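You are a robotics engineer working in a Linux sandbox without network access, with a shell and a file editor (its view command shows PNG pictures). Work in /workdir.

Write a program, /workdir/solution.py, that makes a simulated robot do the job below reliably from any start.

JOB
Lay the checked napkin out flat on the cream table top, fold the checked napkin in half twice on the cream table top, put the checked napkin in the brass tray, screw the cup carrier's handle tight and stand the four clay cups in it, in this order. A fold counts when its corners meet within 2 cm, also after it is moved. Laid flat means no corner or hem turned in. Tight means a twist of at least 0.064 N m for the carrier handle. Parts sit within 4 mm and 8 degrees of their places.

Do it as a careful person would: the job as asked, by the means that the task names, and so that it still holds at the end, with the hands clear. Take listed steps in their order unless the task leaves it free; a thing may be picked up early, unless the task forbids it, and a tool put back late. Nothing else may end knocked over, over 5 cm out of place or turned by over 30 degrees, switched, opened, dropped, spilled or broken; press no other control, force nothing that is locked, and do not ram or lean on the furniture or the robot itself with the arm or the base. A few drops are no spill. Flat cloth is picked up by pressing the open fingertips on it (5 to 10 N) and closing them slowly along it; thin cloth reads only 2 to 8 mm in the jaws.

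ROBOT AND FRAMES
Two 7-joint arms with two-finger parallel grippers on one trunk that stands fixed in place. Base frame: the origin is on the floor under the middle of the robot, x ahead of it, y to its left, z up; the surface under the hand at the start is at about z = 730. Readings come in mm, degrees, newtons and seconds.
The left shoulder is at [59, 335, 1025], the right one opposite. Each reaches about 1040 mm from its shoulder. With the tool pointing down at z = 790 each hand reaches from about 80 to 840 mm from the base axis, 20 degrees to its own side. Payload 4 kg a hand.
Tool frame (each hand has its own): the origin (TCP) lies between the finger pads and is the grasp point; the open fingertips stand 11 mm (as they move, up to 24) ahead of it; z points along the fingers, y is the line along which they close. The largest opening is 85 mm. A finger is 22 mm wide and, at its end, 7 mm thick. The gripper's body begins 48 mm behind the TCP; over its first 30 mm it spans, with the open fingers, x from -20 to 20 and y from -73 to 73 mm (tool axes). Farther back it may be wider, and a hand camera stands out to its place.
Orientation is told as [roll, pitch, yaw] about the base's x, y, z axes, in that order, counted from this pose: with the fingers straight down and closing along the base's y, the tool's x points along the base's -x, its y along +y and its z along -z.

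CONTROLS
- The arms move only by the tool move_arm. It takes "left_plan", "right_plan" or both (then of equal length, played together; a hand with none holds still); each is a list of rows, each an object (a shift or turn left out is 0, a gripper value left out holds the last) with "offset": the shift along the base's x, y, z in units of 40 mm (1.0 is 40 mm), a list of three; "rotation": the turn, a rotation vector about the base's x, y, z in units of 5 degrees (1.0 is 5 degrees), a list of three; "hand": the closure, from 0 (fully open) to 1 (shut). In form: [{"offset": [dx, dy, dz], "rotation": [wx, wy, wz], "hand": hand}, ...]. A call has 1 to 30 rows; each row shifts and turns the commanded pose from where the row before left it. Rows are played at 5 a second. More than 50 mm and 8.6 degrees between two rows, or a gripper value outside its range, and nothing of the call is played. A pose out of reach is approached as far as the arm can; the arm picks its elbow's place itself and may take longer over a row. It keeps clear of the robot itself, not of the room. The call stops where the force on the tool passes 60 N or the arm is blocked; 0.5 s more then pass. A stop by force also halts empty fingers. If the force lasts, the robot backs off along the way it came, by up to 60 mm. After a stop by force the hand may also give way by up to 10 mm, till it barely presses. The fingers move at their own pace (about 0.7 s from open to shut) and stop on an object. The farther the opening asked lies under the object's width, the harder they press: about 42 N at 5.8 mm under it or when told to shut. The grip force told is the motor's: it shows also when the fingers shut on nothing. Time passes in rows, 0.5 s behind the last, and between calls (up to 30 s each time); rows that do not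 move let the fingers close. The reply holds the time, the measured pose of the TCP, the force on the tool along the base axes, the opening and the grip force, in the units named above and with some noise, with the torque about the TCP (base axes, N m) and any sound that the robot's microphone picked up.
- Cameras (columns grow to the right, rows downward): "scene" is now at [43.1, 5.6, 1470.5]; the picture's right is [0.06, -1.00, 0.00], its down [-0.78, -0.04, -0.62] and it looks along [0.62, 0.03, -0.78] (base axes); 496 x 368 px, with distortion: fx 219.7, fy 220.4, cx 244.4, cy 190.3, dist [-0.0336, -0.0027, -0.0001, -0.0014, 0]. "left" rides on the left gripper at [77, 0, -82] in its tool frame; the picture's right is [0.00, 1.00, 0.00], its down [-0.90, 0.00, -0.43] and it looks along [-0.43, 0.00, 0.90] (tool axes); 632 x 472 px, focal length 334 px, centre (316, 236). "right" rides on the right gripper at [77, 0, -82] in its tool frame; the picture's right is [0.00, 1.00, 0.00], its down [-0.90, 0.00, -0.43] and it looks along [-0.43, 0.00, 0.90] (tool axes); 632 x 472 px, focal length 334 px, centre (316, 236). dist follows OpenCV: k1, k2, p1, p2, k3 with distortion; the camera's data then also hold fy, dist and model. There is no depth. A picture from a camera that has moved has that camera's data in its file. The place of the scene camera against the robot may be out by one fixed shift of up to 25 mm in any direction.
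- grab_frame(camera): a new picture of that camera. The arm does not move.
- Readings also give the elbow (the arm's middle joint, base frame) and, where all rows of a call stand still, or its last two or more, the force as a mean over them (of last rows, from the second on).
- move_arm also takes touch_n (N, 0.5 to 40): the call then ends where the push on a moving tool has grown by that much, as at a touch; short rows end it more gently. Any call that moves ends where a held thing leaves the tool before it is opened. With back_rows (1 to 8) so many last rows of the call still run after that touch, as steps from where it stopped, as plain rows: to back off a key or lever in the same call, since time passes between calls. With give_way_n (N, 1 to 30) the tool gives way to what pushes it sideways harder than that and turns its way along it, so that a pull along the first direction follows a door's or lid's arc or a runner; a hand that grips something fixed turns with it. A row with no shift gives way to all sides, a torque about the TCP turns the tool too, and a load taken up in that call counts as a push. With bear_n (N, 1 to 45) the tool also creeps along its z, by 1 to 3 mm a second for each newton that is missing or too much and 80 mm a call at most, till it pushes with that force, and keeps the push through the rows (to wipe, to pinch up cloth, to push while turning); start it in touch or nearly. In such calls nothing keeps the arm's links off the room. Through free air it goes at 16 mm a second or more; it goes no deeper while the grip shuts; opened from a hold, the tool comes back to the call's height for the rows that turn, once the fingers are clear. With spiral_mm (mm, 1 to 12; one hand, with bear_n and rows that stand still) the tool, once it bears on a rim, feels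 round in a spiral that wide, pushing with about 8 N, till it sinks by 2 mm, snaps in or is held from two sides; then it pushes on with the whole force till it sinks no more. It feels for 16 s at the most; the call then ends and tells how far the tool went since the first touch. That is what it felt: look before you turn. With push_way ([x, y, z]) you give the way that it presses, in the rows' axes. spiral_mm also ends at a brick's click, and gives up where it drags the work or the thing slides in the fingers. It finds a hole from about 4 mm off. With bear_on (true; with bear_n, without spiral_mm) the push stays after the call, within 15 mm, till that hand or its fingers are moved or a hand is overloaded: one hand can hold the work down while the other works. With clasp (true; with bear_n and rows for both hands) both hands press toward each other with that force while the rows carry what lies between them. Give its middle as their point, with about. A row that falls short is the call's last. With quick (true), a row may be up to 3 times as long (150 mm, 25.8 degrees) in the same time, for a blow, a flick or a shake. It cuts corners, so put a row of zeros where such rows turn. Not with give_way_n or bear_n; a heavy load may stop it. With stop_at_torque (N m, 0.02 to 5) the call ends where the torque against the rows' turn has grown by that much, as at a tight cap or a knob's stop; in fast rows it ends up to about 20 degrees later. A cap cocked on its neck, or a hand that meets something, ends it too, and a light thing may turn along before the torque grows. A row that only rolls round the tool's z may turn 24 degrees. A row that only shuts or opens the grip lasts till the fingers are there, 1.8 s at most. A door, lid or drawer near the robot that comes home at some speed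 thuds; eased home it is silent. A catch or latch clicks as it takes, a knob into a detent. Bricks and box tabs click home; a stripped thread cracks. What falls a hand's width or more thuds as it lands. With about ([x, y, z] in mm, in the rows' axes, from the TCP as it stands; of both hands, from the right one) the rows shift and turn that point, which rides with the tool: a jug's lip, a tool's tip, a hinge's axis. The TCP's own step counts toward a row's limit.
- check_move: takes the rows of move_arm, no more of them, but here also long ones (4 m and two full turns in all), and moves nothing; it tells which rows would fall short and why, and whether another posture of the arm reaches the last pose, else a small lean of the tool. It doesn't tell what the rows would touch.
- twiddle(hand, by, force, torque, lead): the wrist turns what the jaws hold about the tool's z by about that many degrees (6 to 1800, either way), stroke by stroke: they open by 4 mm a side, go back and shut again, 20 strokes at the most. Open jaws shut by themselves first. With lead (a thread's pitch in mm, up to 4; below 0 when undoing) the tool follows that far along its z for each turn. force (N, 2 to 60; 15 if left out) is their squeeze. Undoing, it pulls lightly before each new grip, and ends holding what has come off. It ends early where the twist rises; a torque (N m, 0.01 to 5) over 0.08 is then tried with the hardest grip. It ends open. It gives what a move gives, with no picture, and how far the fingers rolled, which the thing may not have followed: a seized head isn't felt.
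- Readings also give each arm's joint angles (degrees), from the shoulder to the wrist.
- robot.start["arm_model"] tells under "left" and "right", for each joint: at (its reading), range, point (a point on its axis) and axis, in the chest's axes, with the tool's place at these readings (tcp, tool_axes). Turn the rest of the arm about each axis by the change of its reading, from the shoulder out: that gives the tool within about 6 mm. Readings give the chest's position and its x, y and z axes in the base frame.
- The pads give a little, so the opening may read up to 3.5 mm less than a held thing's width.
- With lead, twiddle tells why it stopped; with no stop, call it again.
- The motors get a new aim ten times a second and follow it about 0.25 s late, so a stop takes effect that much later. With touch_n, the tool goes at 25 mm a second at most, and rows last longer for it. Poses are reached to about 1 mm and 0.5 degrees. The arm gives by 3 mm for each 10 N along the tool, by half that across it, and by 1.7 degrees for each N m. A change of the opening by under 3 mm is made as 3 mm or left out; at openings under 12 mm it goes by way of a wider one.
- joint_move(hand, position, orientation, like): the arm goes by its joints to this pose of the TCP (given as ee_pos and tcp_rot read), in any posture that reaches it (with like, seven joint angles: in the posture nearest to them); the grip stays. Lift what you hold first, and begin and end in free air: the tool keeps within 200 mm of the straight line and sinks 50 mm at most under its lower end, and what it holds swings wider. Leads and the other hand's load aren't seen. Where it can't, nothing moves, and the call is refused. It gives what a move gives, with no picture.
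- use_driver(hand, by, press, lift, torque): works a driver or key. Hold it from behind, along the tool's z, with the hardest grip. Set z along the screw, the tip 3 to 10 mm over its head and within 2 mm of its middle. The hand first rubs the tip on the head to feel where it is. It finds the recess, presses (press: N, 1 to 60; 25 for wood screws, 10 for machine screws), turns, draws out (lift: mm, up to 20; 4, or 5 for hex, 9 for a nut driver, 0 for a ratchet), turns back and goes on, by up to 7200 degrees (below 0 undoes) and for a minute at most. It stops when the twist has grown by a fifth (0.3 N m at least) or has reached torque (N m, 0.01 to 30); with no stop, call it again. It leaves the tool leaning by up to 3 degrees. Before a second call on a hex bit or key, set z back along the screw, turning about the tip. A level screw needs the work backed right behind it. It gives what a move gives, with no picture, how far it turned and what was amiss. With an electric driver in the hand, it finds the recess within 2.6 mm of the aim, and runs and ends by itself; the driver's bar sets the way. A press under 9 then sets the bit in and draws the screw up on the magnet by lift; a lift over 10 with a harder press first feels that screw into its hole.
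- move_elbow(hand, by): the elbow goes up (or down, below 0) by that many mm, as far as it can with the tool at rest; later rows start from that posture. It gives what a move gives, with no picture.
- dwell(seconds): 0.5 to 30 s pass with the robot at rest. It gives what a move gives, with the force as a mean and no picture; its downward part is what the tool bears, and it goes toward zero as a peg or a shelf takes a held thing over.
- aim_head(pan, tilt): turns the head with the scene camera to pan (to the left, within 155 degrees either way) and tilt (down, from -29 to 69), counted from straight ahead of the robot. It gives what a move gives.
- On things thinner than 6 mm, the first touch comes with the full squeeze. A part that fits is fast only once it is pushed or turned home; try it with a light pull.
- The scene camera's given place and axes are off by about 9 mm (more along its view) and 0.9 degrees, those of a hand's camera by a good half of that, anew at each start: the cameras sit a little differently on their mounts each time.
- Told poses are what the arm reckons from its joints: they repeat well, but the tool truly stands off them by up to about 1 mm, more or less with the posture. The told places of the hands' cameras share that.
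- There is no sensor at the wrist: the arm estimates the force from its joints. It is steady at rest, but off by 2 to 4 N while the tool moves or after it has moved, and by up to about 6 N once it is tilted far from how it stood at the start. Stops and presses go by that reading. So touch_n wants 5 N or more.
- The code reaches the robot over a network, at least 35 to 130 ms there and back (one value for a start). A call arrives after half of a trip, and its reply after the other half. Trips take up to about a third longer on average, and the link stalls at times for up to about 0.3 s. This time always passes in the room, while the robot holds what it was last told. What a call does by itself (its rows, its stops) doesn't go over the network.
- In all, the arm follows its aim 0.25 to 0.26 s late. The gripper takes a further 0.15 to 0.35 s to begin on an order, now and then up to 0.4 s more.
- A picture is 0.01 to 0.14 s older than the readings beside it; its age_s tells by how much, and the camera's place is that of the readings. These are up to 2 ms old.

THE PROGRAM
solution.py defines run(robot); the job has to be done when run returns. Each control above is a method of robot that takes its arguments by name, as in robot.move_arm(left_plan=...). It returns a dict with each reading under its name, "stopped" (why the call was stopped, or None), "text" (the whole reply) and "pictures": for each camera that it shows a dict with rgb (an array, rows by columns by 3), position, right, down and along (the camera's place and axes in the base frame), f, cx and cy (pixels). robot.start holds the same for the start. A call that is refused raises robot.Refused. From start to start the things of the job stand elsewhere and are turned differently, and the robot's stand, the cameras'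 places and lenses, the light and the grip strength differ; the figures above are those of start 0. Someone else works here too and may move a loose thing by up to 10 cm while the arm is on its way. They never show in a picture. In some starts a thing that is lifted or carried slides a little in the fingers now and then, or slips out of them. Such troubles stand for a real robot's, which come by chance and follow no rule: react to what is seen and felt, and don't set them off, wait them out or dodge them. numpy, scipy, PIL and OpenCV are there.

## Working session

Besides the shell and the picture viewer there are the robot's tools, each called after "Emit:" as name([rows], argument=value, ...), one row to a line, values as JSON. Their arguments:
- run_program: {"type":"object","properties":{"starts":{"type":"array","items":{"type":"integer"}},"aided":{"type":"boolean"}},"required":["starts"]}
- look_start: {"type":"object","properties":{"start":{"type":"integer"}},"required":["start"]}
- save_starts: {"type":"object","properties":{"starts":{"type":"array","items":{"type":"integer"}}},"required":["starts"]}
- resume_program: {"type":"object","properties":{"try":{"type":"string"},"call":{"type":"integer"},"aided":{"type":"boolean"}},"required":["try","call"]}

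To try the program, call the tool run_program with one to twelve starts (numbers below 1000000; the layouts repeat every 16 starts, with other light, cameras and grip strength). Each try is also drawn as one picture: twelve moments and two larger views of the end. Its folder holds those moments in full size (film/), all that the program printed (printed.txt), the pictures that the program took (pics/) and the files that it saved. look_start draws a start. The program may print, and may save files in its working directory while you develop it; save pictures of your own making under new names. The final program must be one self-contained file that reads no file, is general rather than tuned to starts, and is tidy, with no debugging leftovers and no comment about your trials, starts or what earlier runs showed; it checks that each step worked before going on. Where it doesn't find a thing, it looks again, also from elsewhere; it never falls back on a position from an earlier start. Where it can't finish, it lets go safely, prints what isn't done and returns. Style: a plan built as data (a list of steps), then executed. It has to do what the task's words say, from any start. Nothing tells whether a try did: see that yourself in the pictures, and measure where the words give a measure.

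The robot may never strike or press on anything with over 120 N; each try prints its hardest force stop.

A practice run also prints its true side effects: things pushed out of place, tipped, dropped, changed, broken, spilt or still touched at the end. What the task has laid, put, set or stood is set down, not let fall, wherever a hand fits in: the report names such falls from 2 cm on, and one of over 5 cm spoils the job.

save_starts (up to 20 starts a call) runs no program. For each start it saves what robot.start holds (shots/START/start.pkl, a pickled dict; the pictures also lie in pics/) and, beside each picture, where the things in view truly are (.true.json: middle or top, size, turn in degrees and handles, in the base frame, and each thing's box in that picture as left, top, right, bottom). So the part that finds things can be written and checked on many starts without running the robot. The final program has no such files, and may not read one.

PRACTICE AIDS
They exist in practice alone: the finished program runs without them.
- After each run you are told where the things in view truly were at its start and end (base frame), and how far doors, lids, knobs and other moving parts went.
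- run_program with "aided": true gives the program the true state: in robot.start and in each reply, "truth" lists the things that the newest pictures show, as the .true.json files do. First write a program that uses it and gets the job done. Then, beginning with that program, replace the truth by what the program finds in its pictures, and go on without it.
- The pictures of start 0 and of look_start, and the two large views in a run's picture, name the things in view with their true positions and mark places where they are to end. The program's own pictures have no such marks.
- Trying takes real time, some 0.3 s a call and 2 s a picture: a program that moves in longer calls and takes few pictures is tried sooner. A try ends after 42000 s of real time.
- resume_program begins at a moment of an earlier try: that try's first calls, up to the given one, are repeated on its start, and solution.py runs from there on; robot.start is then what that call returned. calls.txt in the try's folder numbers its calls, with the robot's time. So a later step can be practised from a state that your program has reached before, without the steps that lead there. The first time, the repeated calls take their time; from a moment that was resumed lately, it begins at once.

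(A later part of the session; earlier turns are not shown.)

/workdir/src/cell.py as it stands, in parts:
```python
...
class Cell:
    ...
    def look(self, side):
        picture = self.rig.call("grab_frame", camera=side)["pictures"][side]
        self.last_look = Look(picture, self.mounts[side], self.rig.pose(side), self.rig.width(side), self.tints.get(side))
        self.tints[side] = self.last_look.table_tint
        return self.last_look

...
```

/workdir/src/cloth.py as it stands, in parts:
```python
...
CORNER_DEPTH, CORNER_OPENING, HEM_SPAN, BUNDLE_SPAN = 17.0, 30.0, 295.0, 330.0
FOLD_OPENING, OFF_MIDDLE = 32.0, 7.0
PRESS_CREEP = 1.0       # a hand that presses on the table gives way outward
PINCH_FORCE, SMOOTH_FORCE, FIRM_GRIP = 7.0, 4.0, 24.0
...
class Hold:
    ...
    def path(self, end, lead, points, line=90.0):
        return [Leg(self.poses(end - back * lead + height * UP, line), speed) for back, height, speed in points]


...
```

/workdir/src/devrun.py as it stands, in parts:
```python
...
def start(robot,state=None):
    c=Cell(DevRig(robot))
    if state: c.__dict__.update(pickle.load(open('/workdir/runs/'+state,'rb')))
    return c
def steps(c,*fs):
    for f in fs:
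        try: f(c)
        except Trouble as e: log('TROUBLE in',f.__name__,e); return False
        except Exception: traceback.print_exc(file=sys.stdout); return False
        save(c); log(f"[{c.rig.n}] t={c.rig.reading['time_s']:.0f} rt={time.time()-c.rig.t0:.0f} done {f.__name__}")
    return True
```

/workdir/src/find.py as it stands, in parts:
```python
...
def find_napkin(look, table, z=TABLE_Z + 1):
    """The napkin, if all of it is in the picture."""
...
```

```bash
cd /workdir; cat src/motion.py src/dev2.py
```

```text
from contextlib import suppress
from dataclasses import dataclass, replace
from itertools import combinations, permutations, product

import numpy as np
from scipy.spatial.transform import Rotation

# --- Robot geometry (mm, degrees) ---
LEFT, RIGHT = "left", "right"
SHOULDER = {LEFT: np.array([60.0, 335.0, 1025.0]), RIGHT: np.array([60.0, -335.0, 1025.0])}
UPPER_ARM, FOREARM, WRIST_TO_TIP = 421.0, 314.4, 333.0
TCP_TO_TIP = 23.5                       # with the jaws nearly shut
CAMERA = np.array([77.0, 0.0, -105.5])  # from the fingertips, tool axes
TOOL_DOWN = np.diag([-1.0, 1.0, -1.0])
UP = np.array([0.0, 0.0, 1.0])
OPEN, SHUT = 85.0, 0.0
ROWS_PER_S, ROWS_PER_CALL = 5.0, 30


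class Trouble(Exception):
    """A step did not work out."""


def unit(v):
    v = np.asarray(v, float)
    return v / max(np.linalg.norm(v), 1e-9)


def heading(degrees):
    """Level unit vector with that azimuth."""
    return np.array([np.cos(np.radians(degrees)), np.sin(np.radians(degrees)), 0.0])


def azimuth(v):
    return float(np.degrees(np.arctan2(v[1], v[0])))


def wrap(degrees, period=360.0):
    return (degrees + period / 2) % period - period / 2


def at_height(p, z):
    return np.array([p[0], p[1], z], float)


def apart(p, q):
    """Level distance of two points."""
    return float(np.hypot(p[0] - q[0], p[1] - q[1]))


def closure(width):
    return float(np.interp(width, [0, 9.5, 16.8, 33.8, 42.3, 85.1], [1, 0.9, 0.8, 0.6, 0.5, 0]))


@dataclass(frozen=True)
class Pose:
    """A hand's place: the point between the shut fingertips, the yaw, and the lean
    (a level vector in degrees, toward where the fingers point). The jaws close across
    the yaw's heading; the hand camera sits on the side opposite to that heading."""
    tip: np.ndarray
    yaw: float
    lean: np.ndarray = (0.0, 0.0, 0.0)
    width: float = None

    def axes(self):
        tilt = Rotation.from_rotvec([self.lean[1], -self.lean[0], 0], degrees=True)
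        return (tilt * Rotation.from_euler("z", self.yaw, degrees=True)).as_matrix() @ TOOL_DOWN

    def tcp(self):
        return np.asarray(self.tip, float) - TCP_TO_TIP * self.axes()[:, 2]

    def but(self, **changes):
        return replace(self, **changes)

    def shifted(self, by):
        return replace(self, tip=np.asarray(self.tip, float) + by)


def hand_blocks(width):
    """The hand as blocks, from the fingers up, each given by its eight corners from the fingertips (tool axes)."""
    half, end = width / 2, np.interp(width, [35, 60, OPEN], [0, -4, -12])
    finger = [((-11, 11), (half, half + 11), (end - 38, end)),
              ((-14, 14), (half, half + 24), (end - 62, end - 30)),
              ((-19, 19), (half / 2, 63 + width / 8), (-115, end - 60))]
    spans = [(x, sign * np.array(y), z) for x, y, z in finger for sign in (1, -1)]
    body = [((-x, x), (-y, y), (-380, -101)) for x, y in ((39, 17), (30, 30), (17, 41))]
    spans += [((-20, 20), (-30, 30), (-115, -71)), *body, ((-44, 44), (-44, 44), (-380, -170)),
              ((-58, -33), (-17, 17), (-145, -101)), ((62, 100), (-14, 14), (-135, -97))]
    return np.array([list(product(*span)) for span in spans], float)


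def hand_corners(pose, width):
    return hand_blocks(width) @ pose.axes().T + pose.tip


def hand_distance(pose, width, points):
    """How near the hand comes to the points."""
    blocks = hand_blocks(width)
    local = ((points - pose.tip) @ pose.axes())[:, None]
    return float(np.linalg.norm(np.clip(local, blocks.min(1), blocks.max(1)) - local, axis=2).min())


def hands_apart(poses):
    """How near two hands, with their jaws half open, come to each other."""
    corners = hand_corners(poses[RIGHT], OPEN / 2)
    return hand_distance(poses[LEFT], OPEN / 2, np.linspace(corners[:, ::2], corners[:, 1::2], 8).reshape(-1, 3))


def arm_azimuth(side, pose):
    """Azimuth of the wrist from its shoulder."""
    return azimuth(pose.tip - WRIST_TO_TIP * pose.axes()[:, 2] - SHOULDER[side])


def posture(side, pose):
    """Rough joint angles for the pose with the elbow straight up; None if out of reach or if the wrist would flip."""
    along = pose.axes()[:, 2]
    arm = pose.tip - WRIST_TO_TIP * along - SHOULDER[side]
    span = np.linalg.norm(arm)
    if not 250 < span < 714:
        return None
    bend = np.degrees(np.arccos((span ** 2 - UPPER_ARM ** 2 - FOREARM ** 2) / (2 * UPPER_ARM * FOREARM)))
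    lift = np.degrees(np.arccos(arm[2] / span) - np.arcsin(FOREARM * np.sin(np.radians(bend)) / span))
    slope = np.radians(lift + bend)
    forearm = np.sin(slope) * heading(azimuth(arm)) + np.cos(slope) * UP
    cock = np.degrees(np.arccos(forearm @ along))
    if cock > 108 or np.arctan2(along @ heading(azimuth(arm)), along[2]) % (2 * np.pi) < slope + 0.2:
        return None
    mirror = -1 if side == LEFT else 1
    roll = wrap(pose.yaw - azimuth(arm) - 180)
    return [float(q) for q in (mirror * azimuth(arm), lift, 0, bend, 0, cock, mirror * roll)]


def reachable(side, pose, toward=None):
    """The pose, leaning outward or inward (or along `toward`) as much as the reach asks for."""
    way = heading(azimuth(pose.tip - SHOULDER[side])) if toward is None else toward
    for extra in sorted(np.arange(-45, 46, 1.5), key=abs):
        leaning = pose.but(lean=np.asarray(pose.lean) + extra * way)
        if posture(side, leaning):
            return leaning
    raise Trouble(f"{np.round(pose.tip).tolist()} is out of the {side} hand's reach")


@dataclass
class Leg:
    """One straight stretch for one hand or both."""
    goals: dict
    speed: float = 240.0
    rows: int = 1


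class Rig:
    """Moves the arms and keeps the newest readings."""

    def __init__(self, robot):
        self.robot = robot
        self.reading = robot.start

    def call(self, control, **arguments):
        try:
            reply = getattr(self.robot, control)(**arguments)
        except self.robot.Refused as refusal:
            raise Trouble(f"{control} was refused: {refusal}") from refusal
        if "left_ee_pos" in reply:
            self.reading = reply
        return reply

    def width(self, side):
        return self.reading[f"{side}_width"]

    def pose(self, side):
        """The measured pose, its yaw counted through the last joint's range."""
        turn = Rotation.from_euler("xyz", self.reading[f"{side}_tcp_rot"], degrees=True)
        along = turn.apply(-UP)
        lean = unit(at_height(along, 0)) * np.degrees(np.arccos(np.clip(-along[2], -1, 1)))
        upright = Rotation.from_rotvec([-lean[1], lean[0], 0], degrees=True) * turn
        pose = Pose(np.array(self.reading[f"{side}_ee_pos"]) + TCP_TO_TIP * along,
                    azimuth(upright.apply([1, 0, 0])), lean)
        roll = self.reading[f"{side}_joint angles"][6] * (-1 if side == LEFT else 1)
        wound = arm_azimuth(side, pose) + 180 + roll
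        return pose.but(yaw=wound + wrap(pose.yaw - wound))

    def rows(self, legs):
        """The rows of move_arm that lead through these legs."""
        now = {side: self.pose(side) for leg in legs for side in leg.goals}
        plans = {side: [] for side in now}
        widths = {side: self.width(side) for side in now}
        for leg in legs:
            goals, count = dict(now), leg.rows
            for side, goal in leg.goals.items():
                middle = arm_azimuth(side, goal) + 180
                goal = goals[side] = goal.but(yaw=middle + wrap(goal.yaw - middle))
                tilt = np.linalg.norm(np.subtract(goal.lean, now[side].lean))
                way = np.linalg.norm(goal.tip - now[side].tip) + TCP_TO_TIP * np.radians(tilt)
                roll = abs(goal.yaw - now[side].yaw)
                slant = np.radians(max(np.linalg.norm(goal.lean), np.linalg.norm(now[side].lean)))
                turn = np.sqrt(roll ** 2 + tilt ** 2 + 2 * roll * tilt * np.sin(slant / 2))
                count = max(count, way * ROWS_PER_S / leg.speed, turn / 8.4)
            count = int(np.ceil(count))
            for side, start in now.items():
                goal, last = goals[side], start
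                for share in np.arange(1, count + 1) / count:
                    here = Pose(start.tip + share * (goal.tip - start.tip),
                                start.yaw + share * (goal.yaw - start.yaw),
                                start.lean + share * np.subtract(goal.lean, start.lean))
                    turn = Rotation.from_matrix(here.axes() @ last.axes().T).as_rotvec(degrees=True)
                    row = {"offset": ((here.tcp() - last.tcp()) / 40).tolist(),
                           "rotation": (turn / 5).tolist()}
                    if goal.width is not None:
                        row["hand"] = closure(widths[side] + share * (goal.width - widths[side]))
                    plans[side].append(row)
                    last = here
                if goal.width is not None:
                    widths[side] = goal.width
                now[side] = last
        return plans

    def move(self, *legs, **options):
        """Plays the legs; returns why the arms were stopped, or None."""
        plans = self.rows(legs)
        for first in range(0, len(next(iter(plans.values()))), ROWS_PER_CALL):
            part = {f"{side}_plan": rows[first:first + ROWS_PER_CALL] for side, rows in plans.items()}
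            stopped = self.call("move_arm", **part, **options)["stopped"]
            if stopped:
                return stopped
        return None

    def reach(self, *legs):
        """Plays the legs, which have to go through to their end."""
        stopped = self.move(*legs)
        if stopped:
            raise Trouble(f"the arm was stopped: {stopped}")
        for side, goal in legs[-1].goals.items():
            if np.linalg.norm(self.pose(side).tip - goal.tip) > 12:
                raise Trouble(f"the {side} hand fell short of {np.round(goal.tip).tolist()}")

    def swing(self, side, pose):
        """Takes a free hand to the pose by its joints, ending with the elbow up."""
        turn = Rotation.from_matrix(pose.axes() @ TOOL_DOWN).as_euler("xyz", degrees=True)
        return self.call("joint_move", hand=side, position=pose.tcp().tolist(),
                         orientation=turn.tolist(), like=posture(side, pose))["stopped"]


def looking(side, target, height, yaw=180.0):
    """The pose with the camera that high over the target and the fingers out of the way."""
    for tilt in range(13, 45, 3):
        pose = Pose(np.zeros(3), yaw, -tilt * heading(yaw), OPEN)
        sight = pose.axes() @ [-np.sin(np.radians(13)), 0, np.cos(np.radians(13))]
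        pose = pose.but(tip=np.asarray(target) - height * sight - pose.axes() @ CAMERA)
        if posture(side, pose):
            return pose
    return reachable(side, pose)
"""Development rig: logs calls, saves pictures with truth."""
import json, os, time, pickle
import numpy as np
from motion import *
def startno(): return int(os.getcwd().split('start')[-1].split('_')[0])
class DevRig(Rig):
    def __init__(s,robot):
        super().__init__(robot); s.n=0; s.maxelbow=0; s.tw=[]; s.grips=[]; s.truth={}; s.t0=time.time(); s.take(robot.start)
        if 'left_ee_pos' not in s.reading: s.call('dwell',seconds=0.5)
    def take(s,r):
        by={}
        for t in r.get('truth') or []: by.setdefault(t['name'],[]).append(t)
        s.truth.update(by)
    def call(s,control,**k):
        r=super().call(control,**k); s.n+=1; s.take(r)
        if s.n>4: s.maxelbow=max(s.maxelbow,s.reading['left_elbow'][1])
        if control=='move_arm' and any(p[-1].get('hand')==1.0 and len(p)<3 for q,p in k.items() if q.endswith('_plan')): s.grips.append(f"{r['time_s']%100:.1f}:"+'/'.join(f"{r[a+'_width']},{r[a+'_grasp_force']:.0f},{r[a+'_wrist_force'][2]:.0f}" for a in(LEFT,RIGHT)))
        if control=='twiddle': s.tw.append(round(r['fingers rolled']))
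        if r.get('stopped') and 'as was asked' not in r['stopped'] and 'torque asked' not in r['stopped']: print('  stopped:',r['stopped'][:150])
        for cam,p in r.get('pictures',{}).items():
            os.makedirs('shots',exist_ok=True)
            pickle.dump({'pic':p,'cam':cam,'truth':r.get('truth'),'reading':{k:v for k,v in s.reading.items() if k not in('pictures','text','truth','arm_model')}},open(f'shots/{s.n:03d}_{cam}.pkl','wb'))
        return r
    def move(s,*legs,**k):
        st=super().move(*legs,**k)
        off=max(np.linalg.norm(s.pose(a).tip-g.tip) for a,g in legs[-1].goals.items())
        if st and 'left the tool' in st: print('  SLIP at',[np.round(s.pose(a).tip).tolist() for a in legs[-1].goals],s.n)
        elif off>10 and not k: print('  SHORT by',round(off),[l[:300] for l in s.reading['text'].split('\n') if not l.startswith(('left_','right_','chest','head','time_s','truth'))][:3],[np.round(s.pose(a).tip).tolist() for a in(LEFT,RIGHT)],s.reading['left_joint angles'])
        return st
    def pic(s,cam): return s.call('grab_frame',camera=cam)['pictures'][cam]
    def thing(s,name): return s.truth[name][0]
    def corners(s): return np.array(s.thing('checked napkin')['own_corners'])
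    def show(s,tag,arms=(LEFT,RIGHT),nap=True):
        o=f"[{s.n}] t={s.reading['time_s']} rt={time.time()-s.t0:.0f} {tag}:"
        for a in arms:
            p=s.pose(a); r=s.reading
            o+=f" {a[0].upper()}{np.round(p.tip).astype(int).tolist()} y{p.yaw:.0f} l{np.linalg.norm(p.lean):.0f} w{r[a+'_width']} F{np.round(r[a+'_wrist_force']).astype(int).tolist()} j3={r[a+'_joint angles'][2]:.0f} ey={r[a+'_elbow'][1]:.0f}"
        if nap: o+=f" nap{s.corners().astype(int).tolist()} {s.thing('checked napkin')['lies_open']}"
        print(o.replace(', ',','))
```

```bash
cd /workdir; sed -i 's/^FOLD_OPENING, OFF_MIDDLE = 32.0, 7.0/FOLD_OPENING, OFF_MIDDLE = 38.0, 7.0/; s/^PRESS_CREEP = 1.0 /PRESS_CREEP = 1.5 /' src/cloth.py; cat > solution.py <<'E'
import sys; sys.path.insert(0,'/workdir/src')
from devjob import *
def run(robot):
    cloth.STIFF_RIDGE=9
    c=start(robot,'047_start1/states/052.pkl'); c.napkin=find_napkin(c.look(RIGHT),c.table,732)
    steps(c,fold_second)
E
```

```text
(no output)
```

Emit:
resume_program(try="058_start1", call=52, aided=true)

```text
start 1: the program ran to its end; ended at 147 s after 12 calls; force stops 0; side effects: none; picture: runs/065_start1/film.png
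truly, at the start (base frame, mm): checked napkin middle [676.0, -50.0, 746.0], its own corners [[720.0, 58.0, 738.0], [650.0, -24.0, 730.0], [648.0, -169.0, 757.0], [760.0, -65.0, 732.0]], 19% lying open; cream table top top [670.0, 10.0, 730.0], turned -90.0 degrees; tea tray top [555.0, -289.0, 734.0], turned -81.0 degrees; cup carrier middle [465.0, 384.0, 753.0], turned 96.0 degrees; clay tea cup middle [615.0, 265.0, 762.0], turned -154.0 degrees; clay tea cup middle [611.0, 405.0, 762.0], turned 141.0 degrees; clay tea cup middle [710.0, 442.0, 762.0], turned -91.0 degrees; clay tea cup middle [715.0, 275.0, 762.0], turned -89.0 degrees; carrier handle middle [674.0, 161.0, 793.0], turned -57.0 degrees; brass tray middle [555.0, -289.0, 741.0], turned -81.0 degrees
truly, at the end (base frame, mm): checked napkin middle [542.0, -31.0, 734.0], its own corners [[458.0, -100.0, 731.0], [454.0, -105.0, 732.0], [460.0, -121.0, 734.0], [468.0, -111.0, 739.0]], 26% lying open; cream table top top [670.0, 10.0, 730.0], turned -90.0 degrees; tea tray top [854.0, -335.0, 734.0], turned -90.0 degrees; cup carrier middle [465.0, 384.0, 753.0], turned 96.0 degrees; clay tea cup middle [615.0, 265.0, 762.0], turned -154.0 degrees; clay tea cup middle [611.0, 405.0, 762.0], turned 141.0 degrees; clay tea cup middle [710.0, 442.0, 762.0], turned -91.0 degrees; clay tea cup middle [715.0, 275.0, 762.0], turned -89.0 degrees; carrier handle middle [674.0, 161.0, 793.0], turned -57.0 degrees; carrier leaflet middle [863.0, 215.0, 863.0], turned -88.0 degrees
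   aim l[-1.4,-0.4] at[2.7,-1.9,2.5] r[-8.8,-1.4] at[2.1,0.3,1.9]
   pinch l[-124,-10] y271 l0  r[-122,-156] y91 l0  32.7:3.2,12,9/2.9,10,11 34.5:2.4,34,2/1.9,34,3
[12] nap 0.25 s[164,166,168,177] b[4,8,1,11] | GAP 21 [[0,-2,9,1],[1,-6,4,2],[2,0,-12,4],[3,8,-2,9]]
[12] t=147 rt=165 done fold_second
```

```bash
cd /workdir; cat src/find.py
```

```text
from sight import *

# --- The things of the job (mm) ---
TABLE_Z, TABLE_HALF = 730.0, np.array([320.0, 480.0])
NAPKIN_SIDE = 334.0
STRIPE_PERIOD, STRIPE_OFF_MIDDLE = 29.8, 4.25   # the middle stripe misses the napkin's middle
TRAY_SIDE, TRAY_RIM, TRAY_FLOOR = 245.0, 22.0, 4.0
CARRIER_HALF, CARRIER_TOP, HOLE_OUT, HOLE_RADIUS = 80.0, 32.0, 60.7, 23.4
CUP_RADIUS, CUP_FOOT_RADIUS, CUP_HEIGHT, CUP_SEAT = 28.5, 19.0, 64.0, 9.0
HANDLE_HEIGHT, HANDLE_RADIUS, KNOB_MIDDLE, STEM_RADIUS, FOOT_HEIGHT = 127.0, 13.5, 112.0, 3.3, 13.5

# Outlines from the foot up, as (height, radius).
CUP_SHAPE = np.array([(0, CUP_FOOT_RADIUS), (CUP_HEIGHT, CUP_RADIUS)])
HANDLE_SHAPE = np.array([(0, 12.3), (FOOT_HEIGHT, 12.3), (FOOT_HEIGHT + 1, STEM_RADIUS), (94, STEM_RADIUS),
                         (99, HANDLE_RADIUS), (HANDLE_HEIGHT, HANDLE_RADIUS)])


class Look(View):
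    """A hand camera's view with its colours told apart, relative to the table's own colour."""

    def __init__(self, picture, mount, pose, width, table_tint=None):
        super().__init__(picture, mount)
        hand = np.zeros(self.rgb.shape[:2], np.uint8)
        for block in hand_corners(pose, width)[:7]:
            cv2.fillConvexPoly(hand, cv2.convexHull(self.project(block).astype(np.int32)), 1)
        self.seen = np.float32(cv2.dilate(hand, disc(3)) == 0)
        logs = np.log(cv2.GaussianBlur(self.rgb, (0, 0), 0.7) + 4)
        self.green = np.ascontiguousarray(logs[..., 1])
        tint = logs[..., :2] - logs[..., 1:]
        if table_tint is None:
            pale = (np.abs(tint).max(2) < 0.5) & (self.green > np.percentile(self.green, 60)) & (self.seen > 0)
            table_tint = np.median(tint[:len(pale) // 2][pale[:len(pale) // 2]], axis=0)
        self.table_tint = table_tint
        reddish, yellowish = (tint - table_tint).transpose(2, 0, 1)
        self.tinted = np.float32(np.abs(reddish) + np.abs(yellowish))
        self.pale = self.green - self.tinted
        lit = logs[..., 0] > np.percentile(logs[..., 0][self.tinted <= max(self.tinted.min(), 0.15)], 70) - 1.0
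        self.red = np.float32(reddish - yellowish) * lit * self.seen
        self.brass = np.float32(yellowish - reddish > 0.3) * self.seen
        self.brown = np.float32((reddish > 0.2) & (self.red < 0.7)) * self.seen * (1 - self.brass)


def disc(radius):
    return cv2.getStructuringElement(cv2.MORPH_ELLIPSE, (2 * radius + 1,) * 2)


def circle(count):
    return np.array([heading(angle) for angle in np.arange(count) * 360 / count])


class Ground:
    """A level plane round a point, as a map of 1 mm squares: columns along x, rows along y."""

    def __init__(self, centre, reach, z):
        self.origin = np.round(centre[:2]) - reach
        x, y = np.meshgrid(*(np.arange(2 * r) for r in np.broadcast_to(reach, 2)))
        self.points = np.dstack([x + self.origin[0], y + self.origin[1], np.full(x.shape, z)])

    def draw(self, look, image):
        return sample(image, look.project(self.points), 0)

    def place(self, column_row):
        return at_height(np.asarray(column_row) + self.origin, TABLE_Z)

    def before_leaflet(self, table):
        """Leaves out the leaflet, which has pictures of the very things."""
        return (self.points[..., 0] < table[0] + 125) | (self.points[..., 1] < table[1] - 20)

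    def within(self, table, margin=0.0):
        return (np.abs(self.points[..., :2] - table[:2]) < TABLE_HALF + margin).all(2)


def largest_outline(mask):
    outlines = cv2.findContours(np.uint8(mask), cv2.RETR_EXTERNAL, cv2.CHAIN_APPROX_NONE)[0]
    return max(outlines, key=cv2.contourArea)[:, 0] if outlines else None


def edge_score(look, image, points, higher, contrast, worst=-1):
    """How well outlines (..., points, 3) lie on edges, up to 1; hidden points count 0."""
    rise = sample(image, look.project(points + higher)) - sample(image, look.project(points - higher))
    return (np.clip(np.nan_to_num(rise) / contrast, worst, 1) * sample(look.seen, look.project(points), 0)).mean(-1)


def fit_place(look, image, outline, guess, contrast):
    """Fits a thing's place; outline(place) gives its edge points and the way to their brighter side."""
    def pixels(place):
        points, higher, along = outline(place)
        return edge_pixels(look, points, along, higher)

    image = np.where(look.seen > 0, image, np.float32("nan"))
    return fit_edges(image, pixels, guess, np.full(len(guess), 5.0), contrast, (4, 2))


def find_table(look):
    """The table's middle, from its near right corner."""
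    ground = Ground(look.position, 420, TABLE_Z)
    tinted, light, seen, brass = (ground.draw(look, image) for image in (look.tinted, look.green, look.seen, look.brass))
    cream = (tinted < 0.25) & (light > np.percentile(look.green, 80) - 0.7)
    shares = []
    for axis, length in ((1, 320), (0, 160)):
        def inside(image, mm=4):
            return np.roll(image, -mm, axis)

        step = np.maximum((inside(tinted, -4) - inside(tinted)) / 0.12, (inside(light) - inside(light, -4)) / 0.4)
        edge = np.clip(step, 0, 1) * inside(cream) * inside(cream, 9) * inside(seen * (1 - brass), -4)
        shares.append(cv2.blur(np.float32(edge), (5, length) if axis else (length, 5),
                               anchor=(2, 0) if axis else (0, 2), borderType=cv2.BORDER_CONSTANT))
    score = shares[0] * shares[1]
    row, column = np.unravel_index(score.argmax(), score.shape)
    return ground.place(np.array([column, row]) + TABLE_HALF) if score.max() > 0.3 else None


def find_tray(look, table):
    """The tray's middle and yaw."""
    ground = Ground(table, TABLE_HALF.astype(int) + 25, TABLE_Z + TRAY_RIM)
    brass = np.uint8(ground.draw(look, look.brass) > 0.5)
    outline = largest_outline(cv2.morphologyEx(cv2.morphologyEx(brass, cv2.MORPH_CLOSE, disc(3)),
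                                               cv2.MORPH_OPEN, disc(2)))
    if outline is None:
        return None
    middle, sides, yaw = cv2.minAreaRect(outline)
    if np.abs(np.array(sides) - TRAY_SIDE).max() > 9:
        return None
    return ground.place(middle), wrap(yaw, 90)


def carrier_outline(place):
    """Edges of the carrier's top plate; the plate is lighter than its holes, the table lighter still."""
    rim = circle(20)
    out = circle(4)
    side = np.cross(UP, out)
    steps = np.linspace(-60, 60, 10)[:, None, None]
    points = np.vstack([(HOLE_OUT * circle(8)[1::2, None] + HOLE_RADIUS * rim).reshape(-1, 3),
                        (CARRIER_HALF * out + steps * side).reshape(-1, 3)])
    higher = np.vstack([np.tile(rim, (4, 1)), np.tile(out, (len(steps), 1))])
    turn = Rotation.from_euler("z", place[2], degrees=True)
    higher = turn.apply(higher)
    return turn.apply(points) + at_height(place, TABLE_Z + CARRIER_TOP), higher, np.cross(UP, higher)


def find_carrier(look, table):
    """The carrier's middle and yaw."""
    ground = Ground(table, TABLE_HALF.astype(int) + 25, TABLE_Z + CARRIER_TOP)
    brown = ground.draw(look, look.brown) * (ground.points[..., 0] < table[0] + 110)
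    filled = cv2.blur(np.float32(brown), (130, 130))
    if filled.max() < 0.7:
        return None
    spots = ground.points[::3, ::3][filled[::3, ::3] > filled.max() - 0.1] * [1, 1, 0]
    best = (-1, None)
    for yaw in range(-45, 45, 3):
        points, higher, _ = carrier_outline([0, 0, yaw])
        scores = edge_score(look, look.green, spots[:, None] + points, 4 * higher, 0.4)
        best = max(best, (scores.max(), [*spots[scores.argmax(), :2], yaw]))
    place, share = fit_place(look, look.green, carrier_outline, best[1], 0.12)
    in_view = sample(look.seen, look.project(carrier_outline(place)[0]), 0).mean()
    return (at_height(place, TABLE_Z), place[2]) if share > 0.4 and in_view > 0.9 else None


def follow_carrier(look, carrier):
    """The carrier's middle and yaw, if it still stands about there."""
    place, share = fit_place(look, look.green, carrier_outline, [*carrier[0][:2], carrier[1]], 0.12)
    return (at_height(place, TABLE_Z), place[2]) if share > 0.25 and apart(place, carrier[0]) < 8 else None


def cup_score(look, feet, step=2.2, contrast=0.5):
    """How well upright cups with their feet at these points (..., 3) fit the picture: the rim's
    inner edge on the camera's side, its outer edge on the far side."""
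    feet = np.asarray(feet, float)[..., None, :]
    away = (feet - look.position) * [1, 1, 0] + 1e-6
    away = away / np.linalg.norm(away, axis=-1, keepdims=True)
    rim = circle(32)
    ways = rim[:, :1] * away + rim[:, 1:2] * np.cross(UP, away)
    radii = np.where(rim[:, :1] > -0.1, CUP_RADIUS - 0.6, CUP_RADIUS - 3.3)
    return edge_score(look, look.pale, feet + CUP_HEIGHT * UP + radii * ways, step * ways, contrast, 0)


def hole_filled(look, hole):
    """Whether a cup stands in that hole of the carrier; None if the picture does not tell."""
    ways = circle(24)
    empty = edge_score(look, look.green, at_height(hole, TABLE_Z + CARRIER_TOP) + HOLE_RADIUS * ways, 2.2 * ways, 0.4, 0)
    filled = cup_score(look, hole + np.mgrid[-3:4, -3:4, :1].reshape(3, -1).T).max()
    return bool(filled > empty) if max(filled, empty) > 0.6 and abs(filled - empty) > 0.12 else None


def follow_cup(look, foot):
    """The foot of the upright cup, if it stands about there."""
    spots = foot + np.mgrid[-8:8.1:0.5, -8:8.1:0.5, :1].reshape(3, -1).T
    scores = cup_score(look, spots, 1.2, 2.5)
    found = spots[scores >= 0.97 * scores.max()].mean(0)
    return found if cup_score(look, found) > 0.5 and apart(found, foot) < 7 else None


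def find_cups(look, table, lift=0.0):
    """The feet of the upright cups that stand that high over the table, the clearest first."""
    ground = Ground(table, TABLE_HALF.astype(int), TABLE_Z + lift + CUP_HEIGHT)
    brown = ground.draw(look, look.brown) * ground.before_leaflet(table)
    spots = ground.points[::2, ::2][cv2.blur(np.float32(brown), (37, 37))[::2, ::2] > 0.85] - CUP_HEIGHT * UP
    scores = cup_score(look, spots) if len(spots) else np.zeros(1)
    cups = []
    while scores.max() > 0.8:
        spot = spots[scores.argmax()]
        scores[np.linalg.norm(spots - spot, axis=1) < 50] = -1
        cups.append(follow_cup(look, spot))
    return [cup for cup in cups if cup is not None]


def handle_outline(look, foot):
    """Edges of the upright handle's brass foot and stem, and of its knob."""
    away = unit(at_height(foot - look.position, 0))
    across = np.cross(UP, away)
    arc = circle(24)
    arc = arc[(arc[:, 0] > -0.3) & (np.abs(arc[:, 1]) > 0.4)]
    ways = arc[:, :1] * away + arc[:, 1:2] * across
    radii = np.r_[np.full(5, STEM_RADIUS), np.full(4, HANDLE_RADIUS - 0.5)][:, None]
    heights = np.r_[np.linspace(25, 60, 5), np.linspace(105, 118, 4)][:, None]
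    points = [12.3 * ways + FOOT_HEIGHT * UP] + [sign * radii * across + heights * UP for sign in (1, -1)]
    higher = [ways] + [np.tile(sign * across, (len(radii), 1)) for sign in (1, -1)]
    along = [np.cross(UP, ways), np.tile(UP, (2 * len(radii), 1))]
    return foot + np.vstack(points), np.vstack(higher), np.vstack(along)


def find_handle(look, table):
    """The foot of the handle that stands loose on the table."""
    ground = Ground(table, TABLE_HALF.astype(int), TABLE_Z + FOOT_HEIGHT / 2)
    brass = np.float32(ground.draw(look, look.brass))
    scores = cv2.blur(brass, (15, 15)) - 2 * cv2.blur(brass, (61, 61))
    spots = ground.points[scores > 0.25] * [1, 1, 0] + TABLE_Z * UP
    if not len(spots):
        return None
    foot = spots[:, None] + 9 * circle(12) + FOOT_HEIGHT / 2 * UP
    knob = spots[:, None] + 9 * circle(12) + KNOB_MIDDLE * UP
    stem = spots[:, None] + np.linspace(20, 90, 12)[:, None] * UP
    scores = (sample(look.brass, look.project(foot), 0) + sample(look.brown, look.project(knob), 0)
              + sample(np.maximum(look.brass, look.brown), look.project(stem), 0)).mean(1)
    if scores.max() < 2.2:
        return None
    guess = spots[scores > scores.max() - 0.1].mean(0)[:2]
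    place, share = fit_place(look, -look.tinted, lambda p: handle_outline(look, at_height(p, TABLE_Z)), guess, 0.15)
    return at_height(place, TABLE_Z) if share > 0.4 else None


def shows_foot(look, foot):
    """Whether the handle's brass foot is at that point."""
    return sample(look.brass, look.project(foot + 9 * circle(24) + FOOT_HEIGHT * UP), 0).mean() > 0.4


def shows_table(look, point, radius):
    """Whether a good part of the level circle round the point shows the bare table."""
    bare = look.seen * (look.tinted < 0.15) * (look.green > np.median(look.green) - 0.3)
    return sample(np.float32(bare), look.project(point + radius * circle(24)), 0).mean() > 0.4


def find_lying(look, table, shape, known):
    """The middle of a thing of that shape that lies on its side, and the azimuth from its foot to its top.
    `known` holds the points of each thing that is not meant."""
    free = look.seen.copy()
    for points in known:
        cv2.fillConvexPoly(free, cv2.convexHull(look.project(points).astype(np.int32)), 0)
    ground = Ground(table, TABLE_HALF.astype(int), TABLE_Z + shape[[0, -1], 1].mean())
    coloured = np.float32(ground.draw(look, (2 * np.maximum(look.brown, look.brass) - 1) * free) * ground.before_leaflet(table))
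    outline = np.vstack([shape, shape[::-1] * [1, -1]]) - [shape[-1, 0] / 2, 0]

    def best_match(image, yaws):
        matches = []
        for yaw in yaws:
            corners = np.int32(outline @ [heading(yaw)[:2], heading(yaw + 90)[:2]] * 16 + 80 * 16)
            inside = cv2.fillPoly(np.zeros((161, 161), np.float32), [corners], 1, shift=4)
            around = cv2.dilate(inside, disc(7)) - inside
            scores = cv2.filter2D(image, -1, (inside / inside.sum() - around / around.sum()) / 2, borderType=cv2.BORDER_CONSTANT)
            matches.append((scores.max(), np.unravel_index(scores.argmax(), scores.shape)[::-1], yaw))
        return max(matches)

    _, (column, row), yaw = best_match(coloured, range(0, 360, 10))
    left, top = max(column - 90, 0), max(row - 90, 0)
    score, (column, row), yaw = best_match(coloured[top:row + 90, left:column + 90], range(yaw - 8, yaw + 9))
    return (ground.place([left + column, top + row]), yaw) if score > 0.45 else None


@dataclass
class Corner:
    tip: np.ndarray
    inward: np.ndarray
    angle: float
    square: float       # 1 where the weave runs along the edges of a right angle, -1 across them


class Napkin:
    """The napkin's outline as seen from above."""

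    def __init__(self, ground, red, outline):
        self.mask = cv2.fillPoly(np.zeros(red.shape, np.uint8), [outline], 1)
        self.ground = ground
        self.spread = cv2.contourArea(outline) / NAPKIN_SIDE ** 2
        self.middle = ground.place(np.argwhere(self.mask).mean(0)[::-1])
        self.outline = self.even_steps(outline + ground.origin)
        slope = cv2.Sobel(red, cv2.CV_32F, 1, 0) + 1j * cv2.Sobel(red, cv2.CV_32F, 0, 1)
        self.weave = slope ** 4 / (np.abs(slope) ** 2 + 1e-6) * cv2.erode(self.mask, disc(4))

    @staticmethod
    def even_steps(outline):
        """The outline in steps of 1 mm, anticlockwise."""
        if cv2.contourArea(np.float32(outline), oriented=True) < 0:
            outline = outline[::-1]
        loop = gaussian_filter1d(outline.astype(float), 1.5, axis=0, mode="wrap")
        loop = np.vstack([loop, loop[:1]])
        way = np.r_[0, np.cumsum(np.linalg.norm(np.diff(loop, axis=0), axis=1))]
        steps = np.arange(int(way[-1]))
        return np.c_[np.interp(steps, way, loop[:, 0]), np.interp(steps, way, loop[:, 1]), np.full(len(steps), TABLE_Z)]

    def corners(self):
        """Where the outline sticks out."""
        def along(mm):
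            return np.roll(self.outline, -mm, axis=0)

        ahead, back = along(22) - self.outline, along(-22) - self.outline
        angles = np.degrees(np.arctan2(np.cross(ahead, back)[:, 2], (ahead * back).sum(1))) % 360
        corners = []
        for i in np.flatnonzero((angles == minimum_filter1d(angles, 37, mode="wrap")) & (angles < 140)):
            ahead, back = (unit(along(26 * way)[i] - along(5 * way)[i]) for way in (1, -1))
            inward = unit(ahead + back)
            near = np.linalg.norm(self.ground.points - self.outline[i] - 24 * inward, axis=2) < 26
            weave = self.weave[near].sum() / (np.abs(self.weave[near]).sum() + 1e-6)
            square = -np.real(weave * np.exp(-4j * np.radians(azimuth(inward))))
            corners.append(Corner(self.outline[i] - inward, inward, np.degrees(np.arccos(ahead @ back)), square))
        return corners

    def quadrangle(self):
        """The four points where straight lines through the outline's sides meet, anticlockwise."""
        box = self.box()
        lines = []
        for start, end in zip(box, np.roll(box, -1, axis=0)):
            along = unit(end - start)
            share = (self.outline - start) @ along / apart(start, end)
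            depth = (self.outline - start) @ np.cross(UP, along)
            side = self.outline[(np.abs(share - 0.5) < 0.42) & (depth < 50)]
            if len(side) < 20:
                return box
            x, y, *point = cv2.fitLine(np.float32(side[:, :2]), cv2.DIST_HUBER, 0, 0.01, 0.01).ravel()
            lines.append([-y, x, np.dot([-y, x], point)])
        pairs = np.stack([np.roll(lines, 1, axis=0), lines], axis=1)
        return np.array([at_height(np.linalg.solve(pair[:, :2], pair[:, 2]), TABLE_Z) for pair in pairs])

    def box(self):
        """The smallest rectangle round the outline, anticlockwise from the near right corner."""
        middle, sides, yaw = cv2.minAreaRect(np.float32(self.outline[:, :2]))
        if abs(wrap(yaw, 180)) > 45:
            sides = sides[::-1]
        return rectangle(at_height(middle, TABLE_Z), wrap(yaw, 90), *sides)

    def blunt(self):
        """How far the outline stays away from each corner of its quadrangle."""
        return np.linalg.norm(self.quadrangle()[:, None] - self.outline, axis=2).min(1)


def rectangle(middle, yaw, length, width):
    """Its corners, anticlockwise from the near right one."""
    signs = np.array([[-1, -1], [1, -1], [1, 1], [-1, 1]])
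    return middle + signs @ [length / 2 * heading(yaw), width / 2 * heading(yaw + 90)]


def side_lengths(corners):
    return np.linalg.norm(corners - np.roll(corners, -1, axis=0), axis=1)


def to_stripe(look, point, way, band=12.0):
    """How far it is from the point, along the way, to the middle of the nearest white stripe."""
    steps = np.arange(-30, 30) + 0.5
    pixels = look.project(point + 2 * UP + steps[:, None] * way + np.linspace(-band, band, 24)[:, None, None] * np.cross(UP, way))
    profile = sample(look.red, pixels, 0).sum(0) / (sample(look.seen, pixels, 0).sum(0) + 1e-3)
    wave = (profile.mean() - profile) @ np.exp(2j * np.pi * steps / STRIPE_PERIOD)
    return float(np.angle(wave) * STRIPE_PERIOD / (2 * np.pi))


def find_edge(look, point, outward):
    """Where the cloth ends, from the point outward, and the way along that edge (anticlockwise)."""
    along, depths = np.cross(UP, outward), np.arange(-10, 40, 0.25)
    patch = point + 1.5 * UP + np.arange(-29.5, 30)[:, None, None] * along + depths[:, None] * outward
    red = sample(look.red, look.project(patch), 0)
    ends = np.where(red > np.percentile(red, 90) / 2, depths, depths[0]).max(1)
    before, after = np.percentile(ends.reshape(2, -1), 65, axis=1)
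    if not depths[0] < min(before, after) <= max(before, after) < depths[-1] or abs(after - before) > 8:
        raise Trouble("the napkin's edge is not where it was seen")
    return point + (before + after) / 2 * outward, unit(30 * along + (after - before) * outward)


def wider_margin(look, corners):
    """1 if the stripes leave the wider margin at the cloth's far edge, -1 if at its near edge."""
    near_right, far_right, far_left, near_left = corners
    margins = 0.0
    for share in (0.55, 0.7, 0.85):
        near, far = near_right + share * (near_left - near_right), far_right + share * (far_left - far_right)
        way = unit(far - near)
        margins += to_stripe(look, far - 48 * way, -way) - to_stripe(look, near + 48 * way, way)
    return np.sign(margins)


def cloth_middle(look, corners, inset):
    """Where the cloth is halved between its near and far edge, that far inside its left edge
    (or its right one, below 0). Counting by the stripes leaves wrinkles out of account."""
    near, far = corners[[3, 2]] if inset > 0 else corners[:2]
    way, beyond = unit(far - near), wider_margin(look, corners) * STRIPE_OFF_MIDDLE
    middle = (near + far) / 2 - inset * np.cross(UP, way)
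    return middle + to_stripe(look, middle - beyond * way, way) * way


def has_moved(colour, before, now, place):
    """Whether, near the place, one look shows that colour where the other shows the bare table."""
    ground = Ground(place, 130, place[2])
    there = [ground.draw(look, getattr(look, colour)) > 0.7 for look in (before, now)]
    bare = [cv2.erode(np.uint8(ground.draw(look, look.seen * (look.tinted < 0.2)) > 0.5), disc(11)) for look in (before, now)]
    return (there[0] * bare[1]).sum() + (there[1] * bare[0]).sum() > 250


def find_napkin(look, table, z=TABLE_Z + 1):
    """The napkin, if all of it is in the picture."""
    ground = Ground(table, TABLE_HALF.astype(int) + 30, z)
    red = ground.draw(look, look.red)
    checks = cv2.morphologyEx(np.uint8((red > 0.6) & ground.within(table, 5)), cv2.MORPH_OPEN, disc(1))
    stripes = np.uint8((red > 0.13) & (ground.draw(look, look.tinted) < 0.5)) & cv2.dilate(checks, disc(11))
    stripes = cv2.morphologyEx(stripes, cv2.MORPH_OPEN, disc(2))
    outline = largest_outline(cv2.morphologyEx(checks | stripes, cv2.MORPH_CLOSE, disc(8)))
    if outline is None or cv2.contourArea(outline) < 0.05 * NAPKIN_SIDE ** 2:
        return None
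    napkin = Napkin(ground, red, outline)
    napkin.whole = not (cv2.dilate(napkin.mask, disc(4)) & (ground.draw(look, look.seen) < 0.5)).any()
    return napkin


def pair_score(first, second):
    """How much two corners of the outline look like the two ends of one hem."""
    length, way = apart(first.tip, second.tip), unit(second.tip - first.tip)
    score = 3 * min(length / NAPKIN_SIDE, 1) - max(length - NAPKIN_SIDE - 12, 0) / 15
    slants = [wrap(azimuth(first.inward) - azimuth(way)), wrap(azimuth(-way) - azimuth(second.inward))]
    side = np.sign(sum(slants))
    for corner, slant in zip((first, second), slants):
        score += 0.5 * corner.square - max(corner.angle - 95, 0) / 30 - max(75 - corner.angle, 0) / 100
        score -= min(abs(side * slant - corner.angle / 2) / 30, 1.5)
    return score
```

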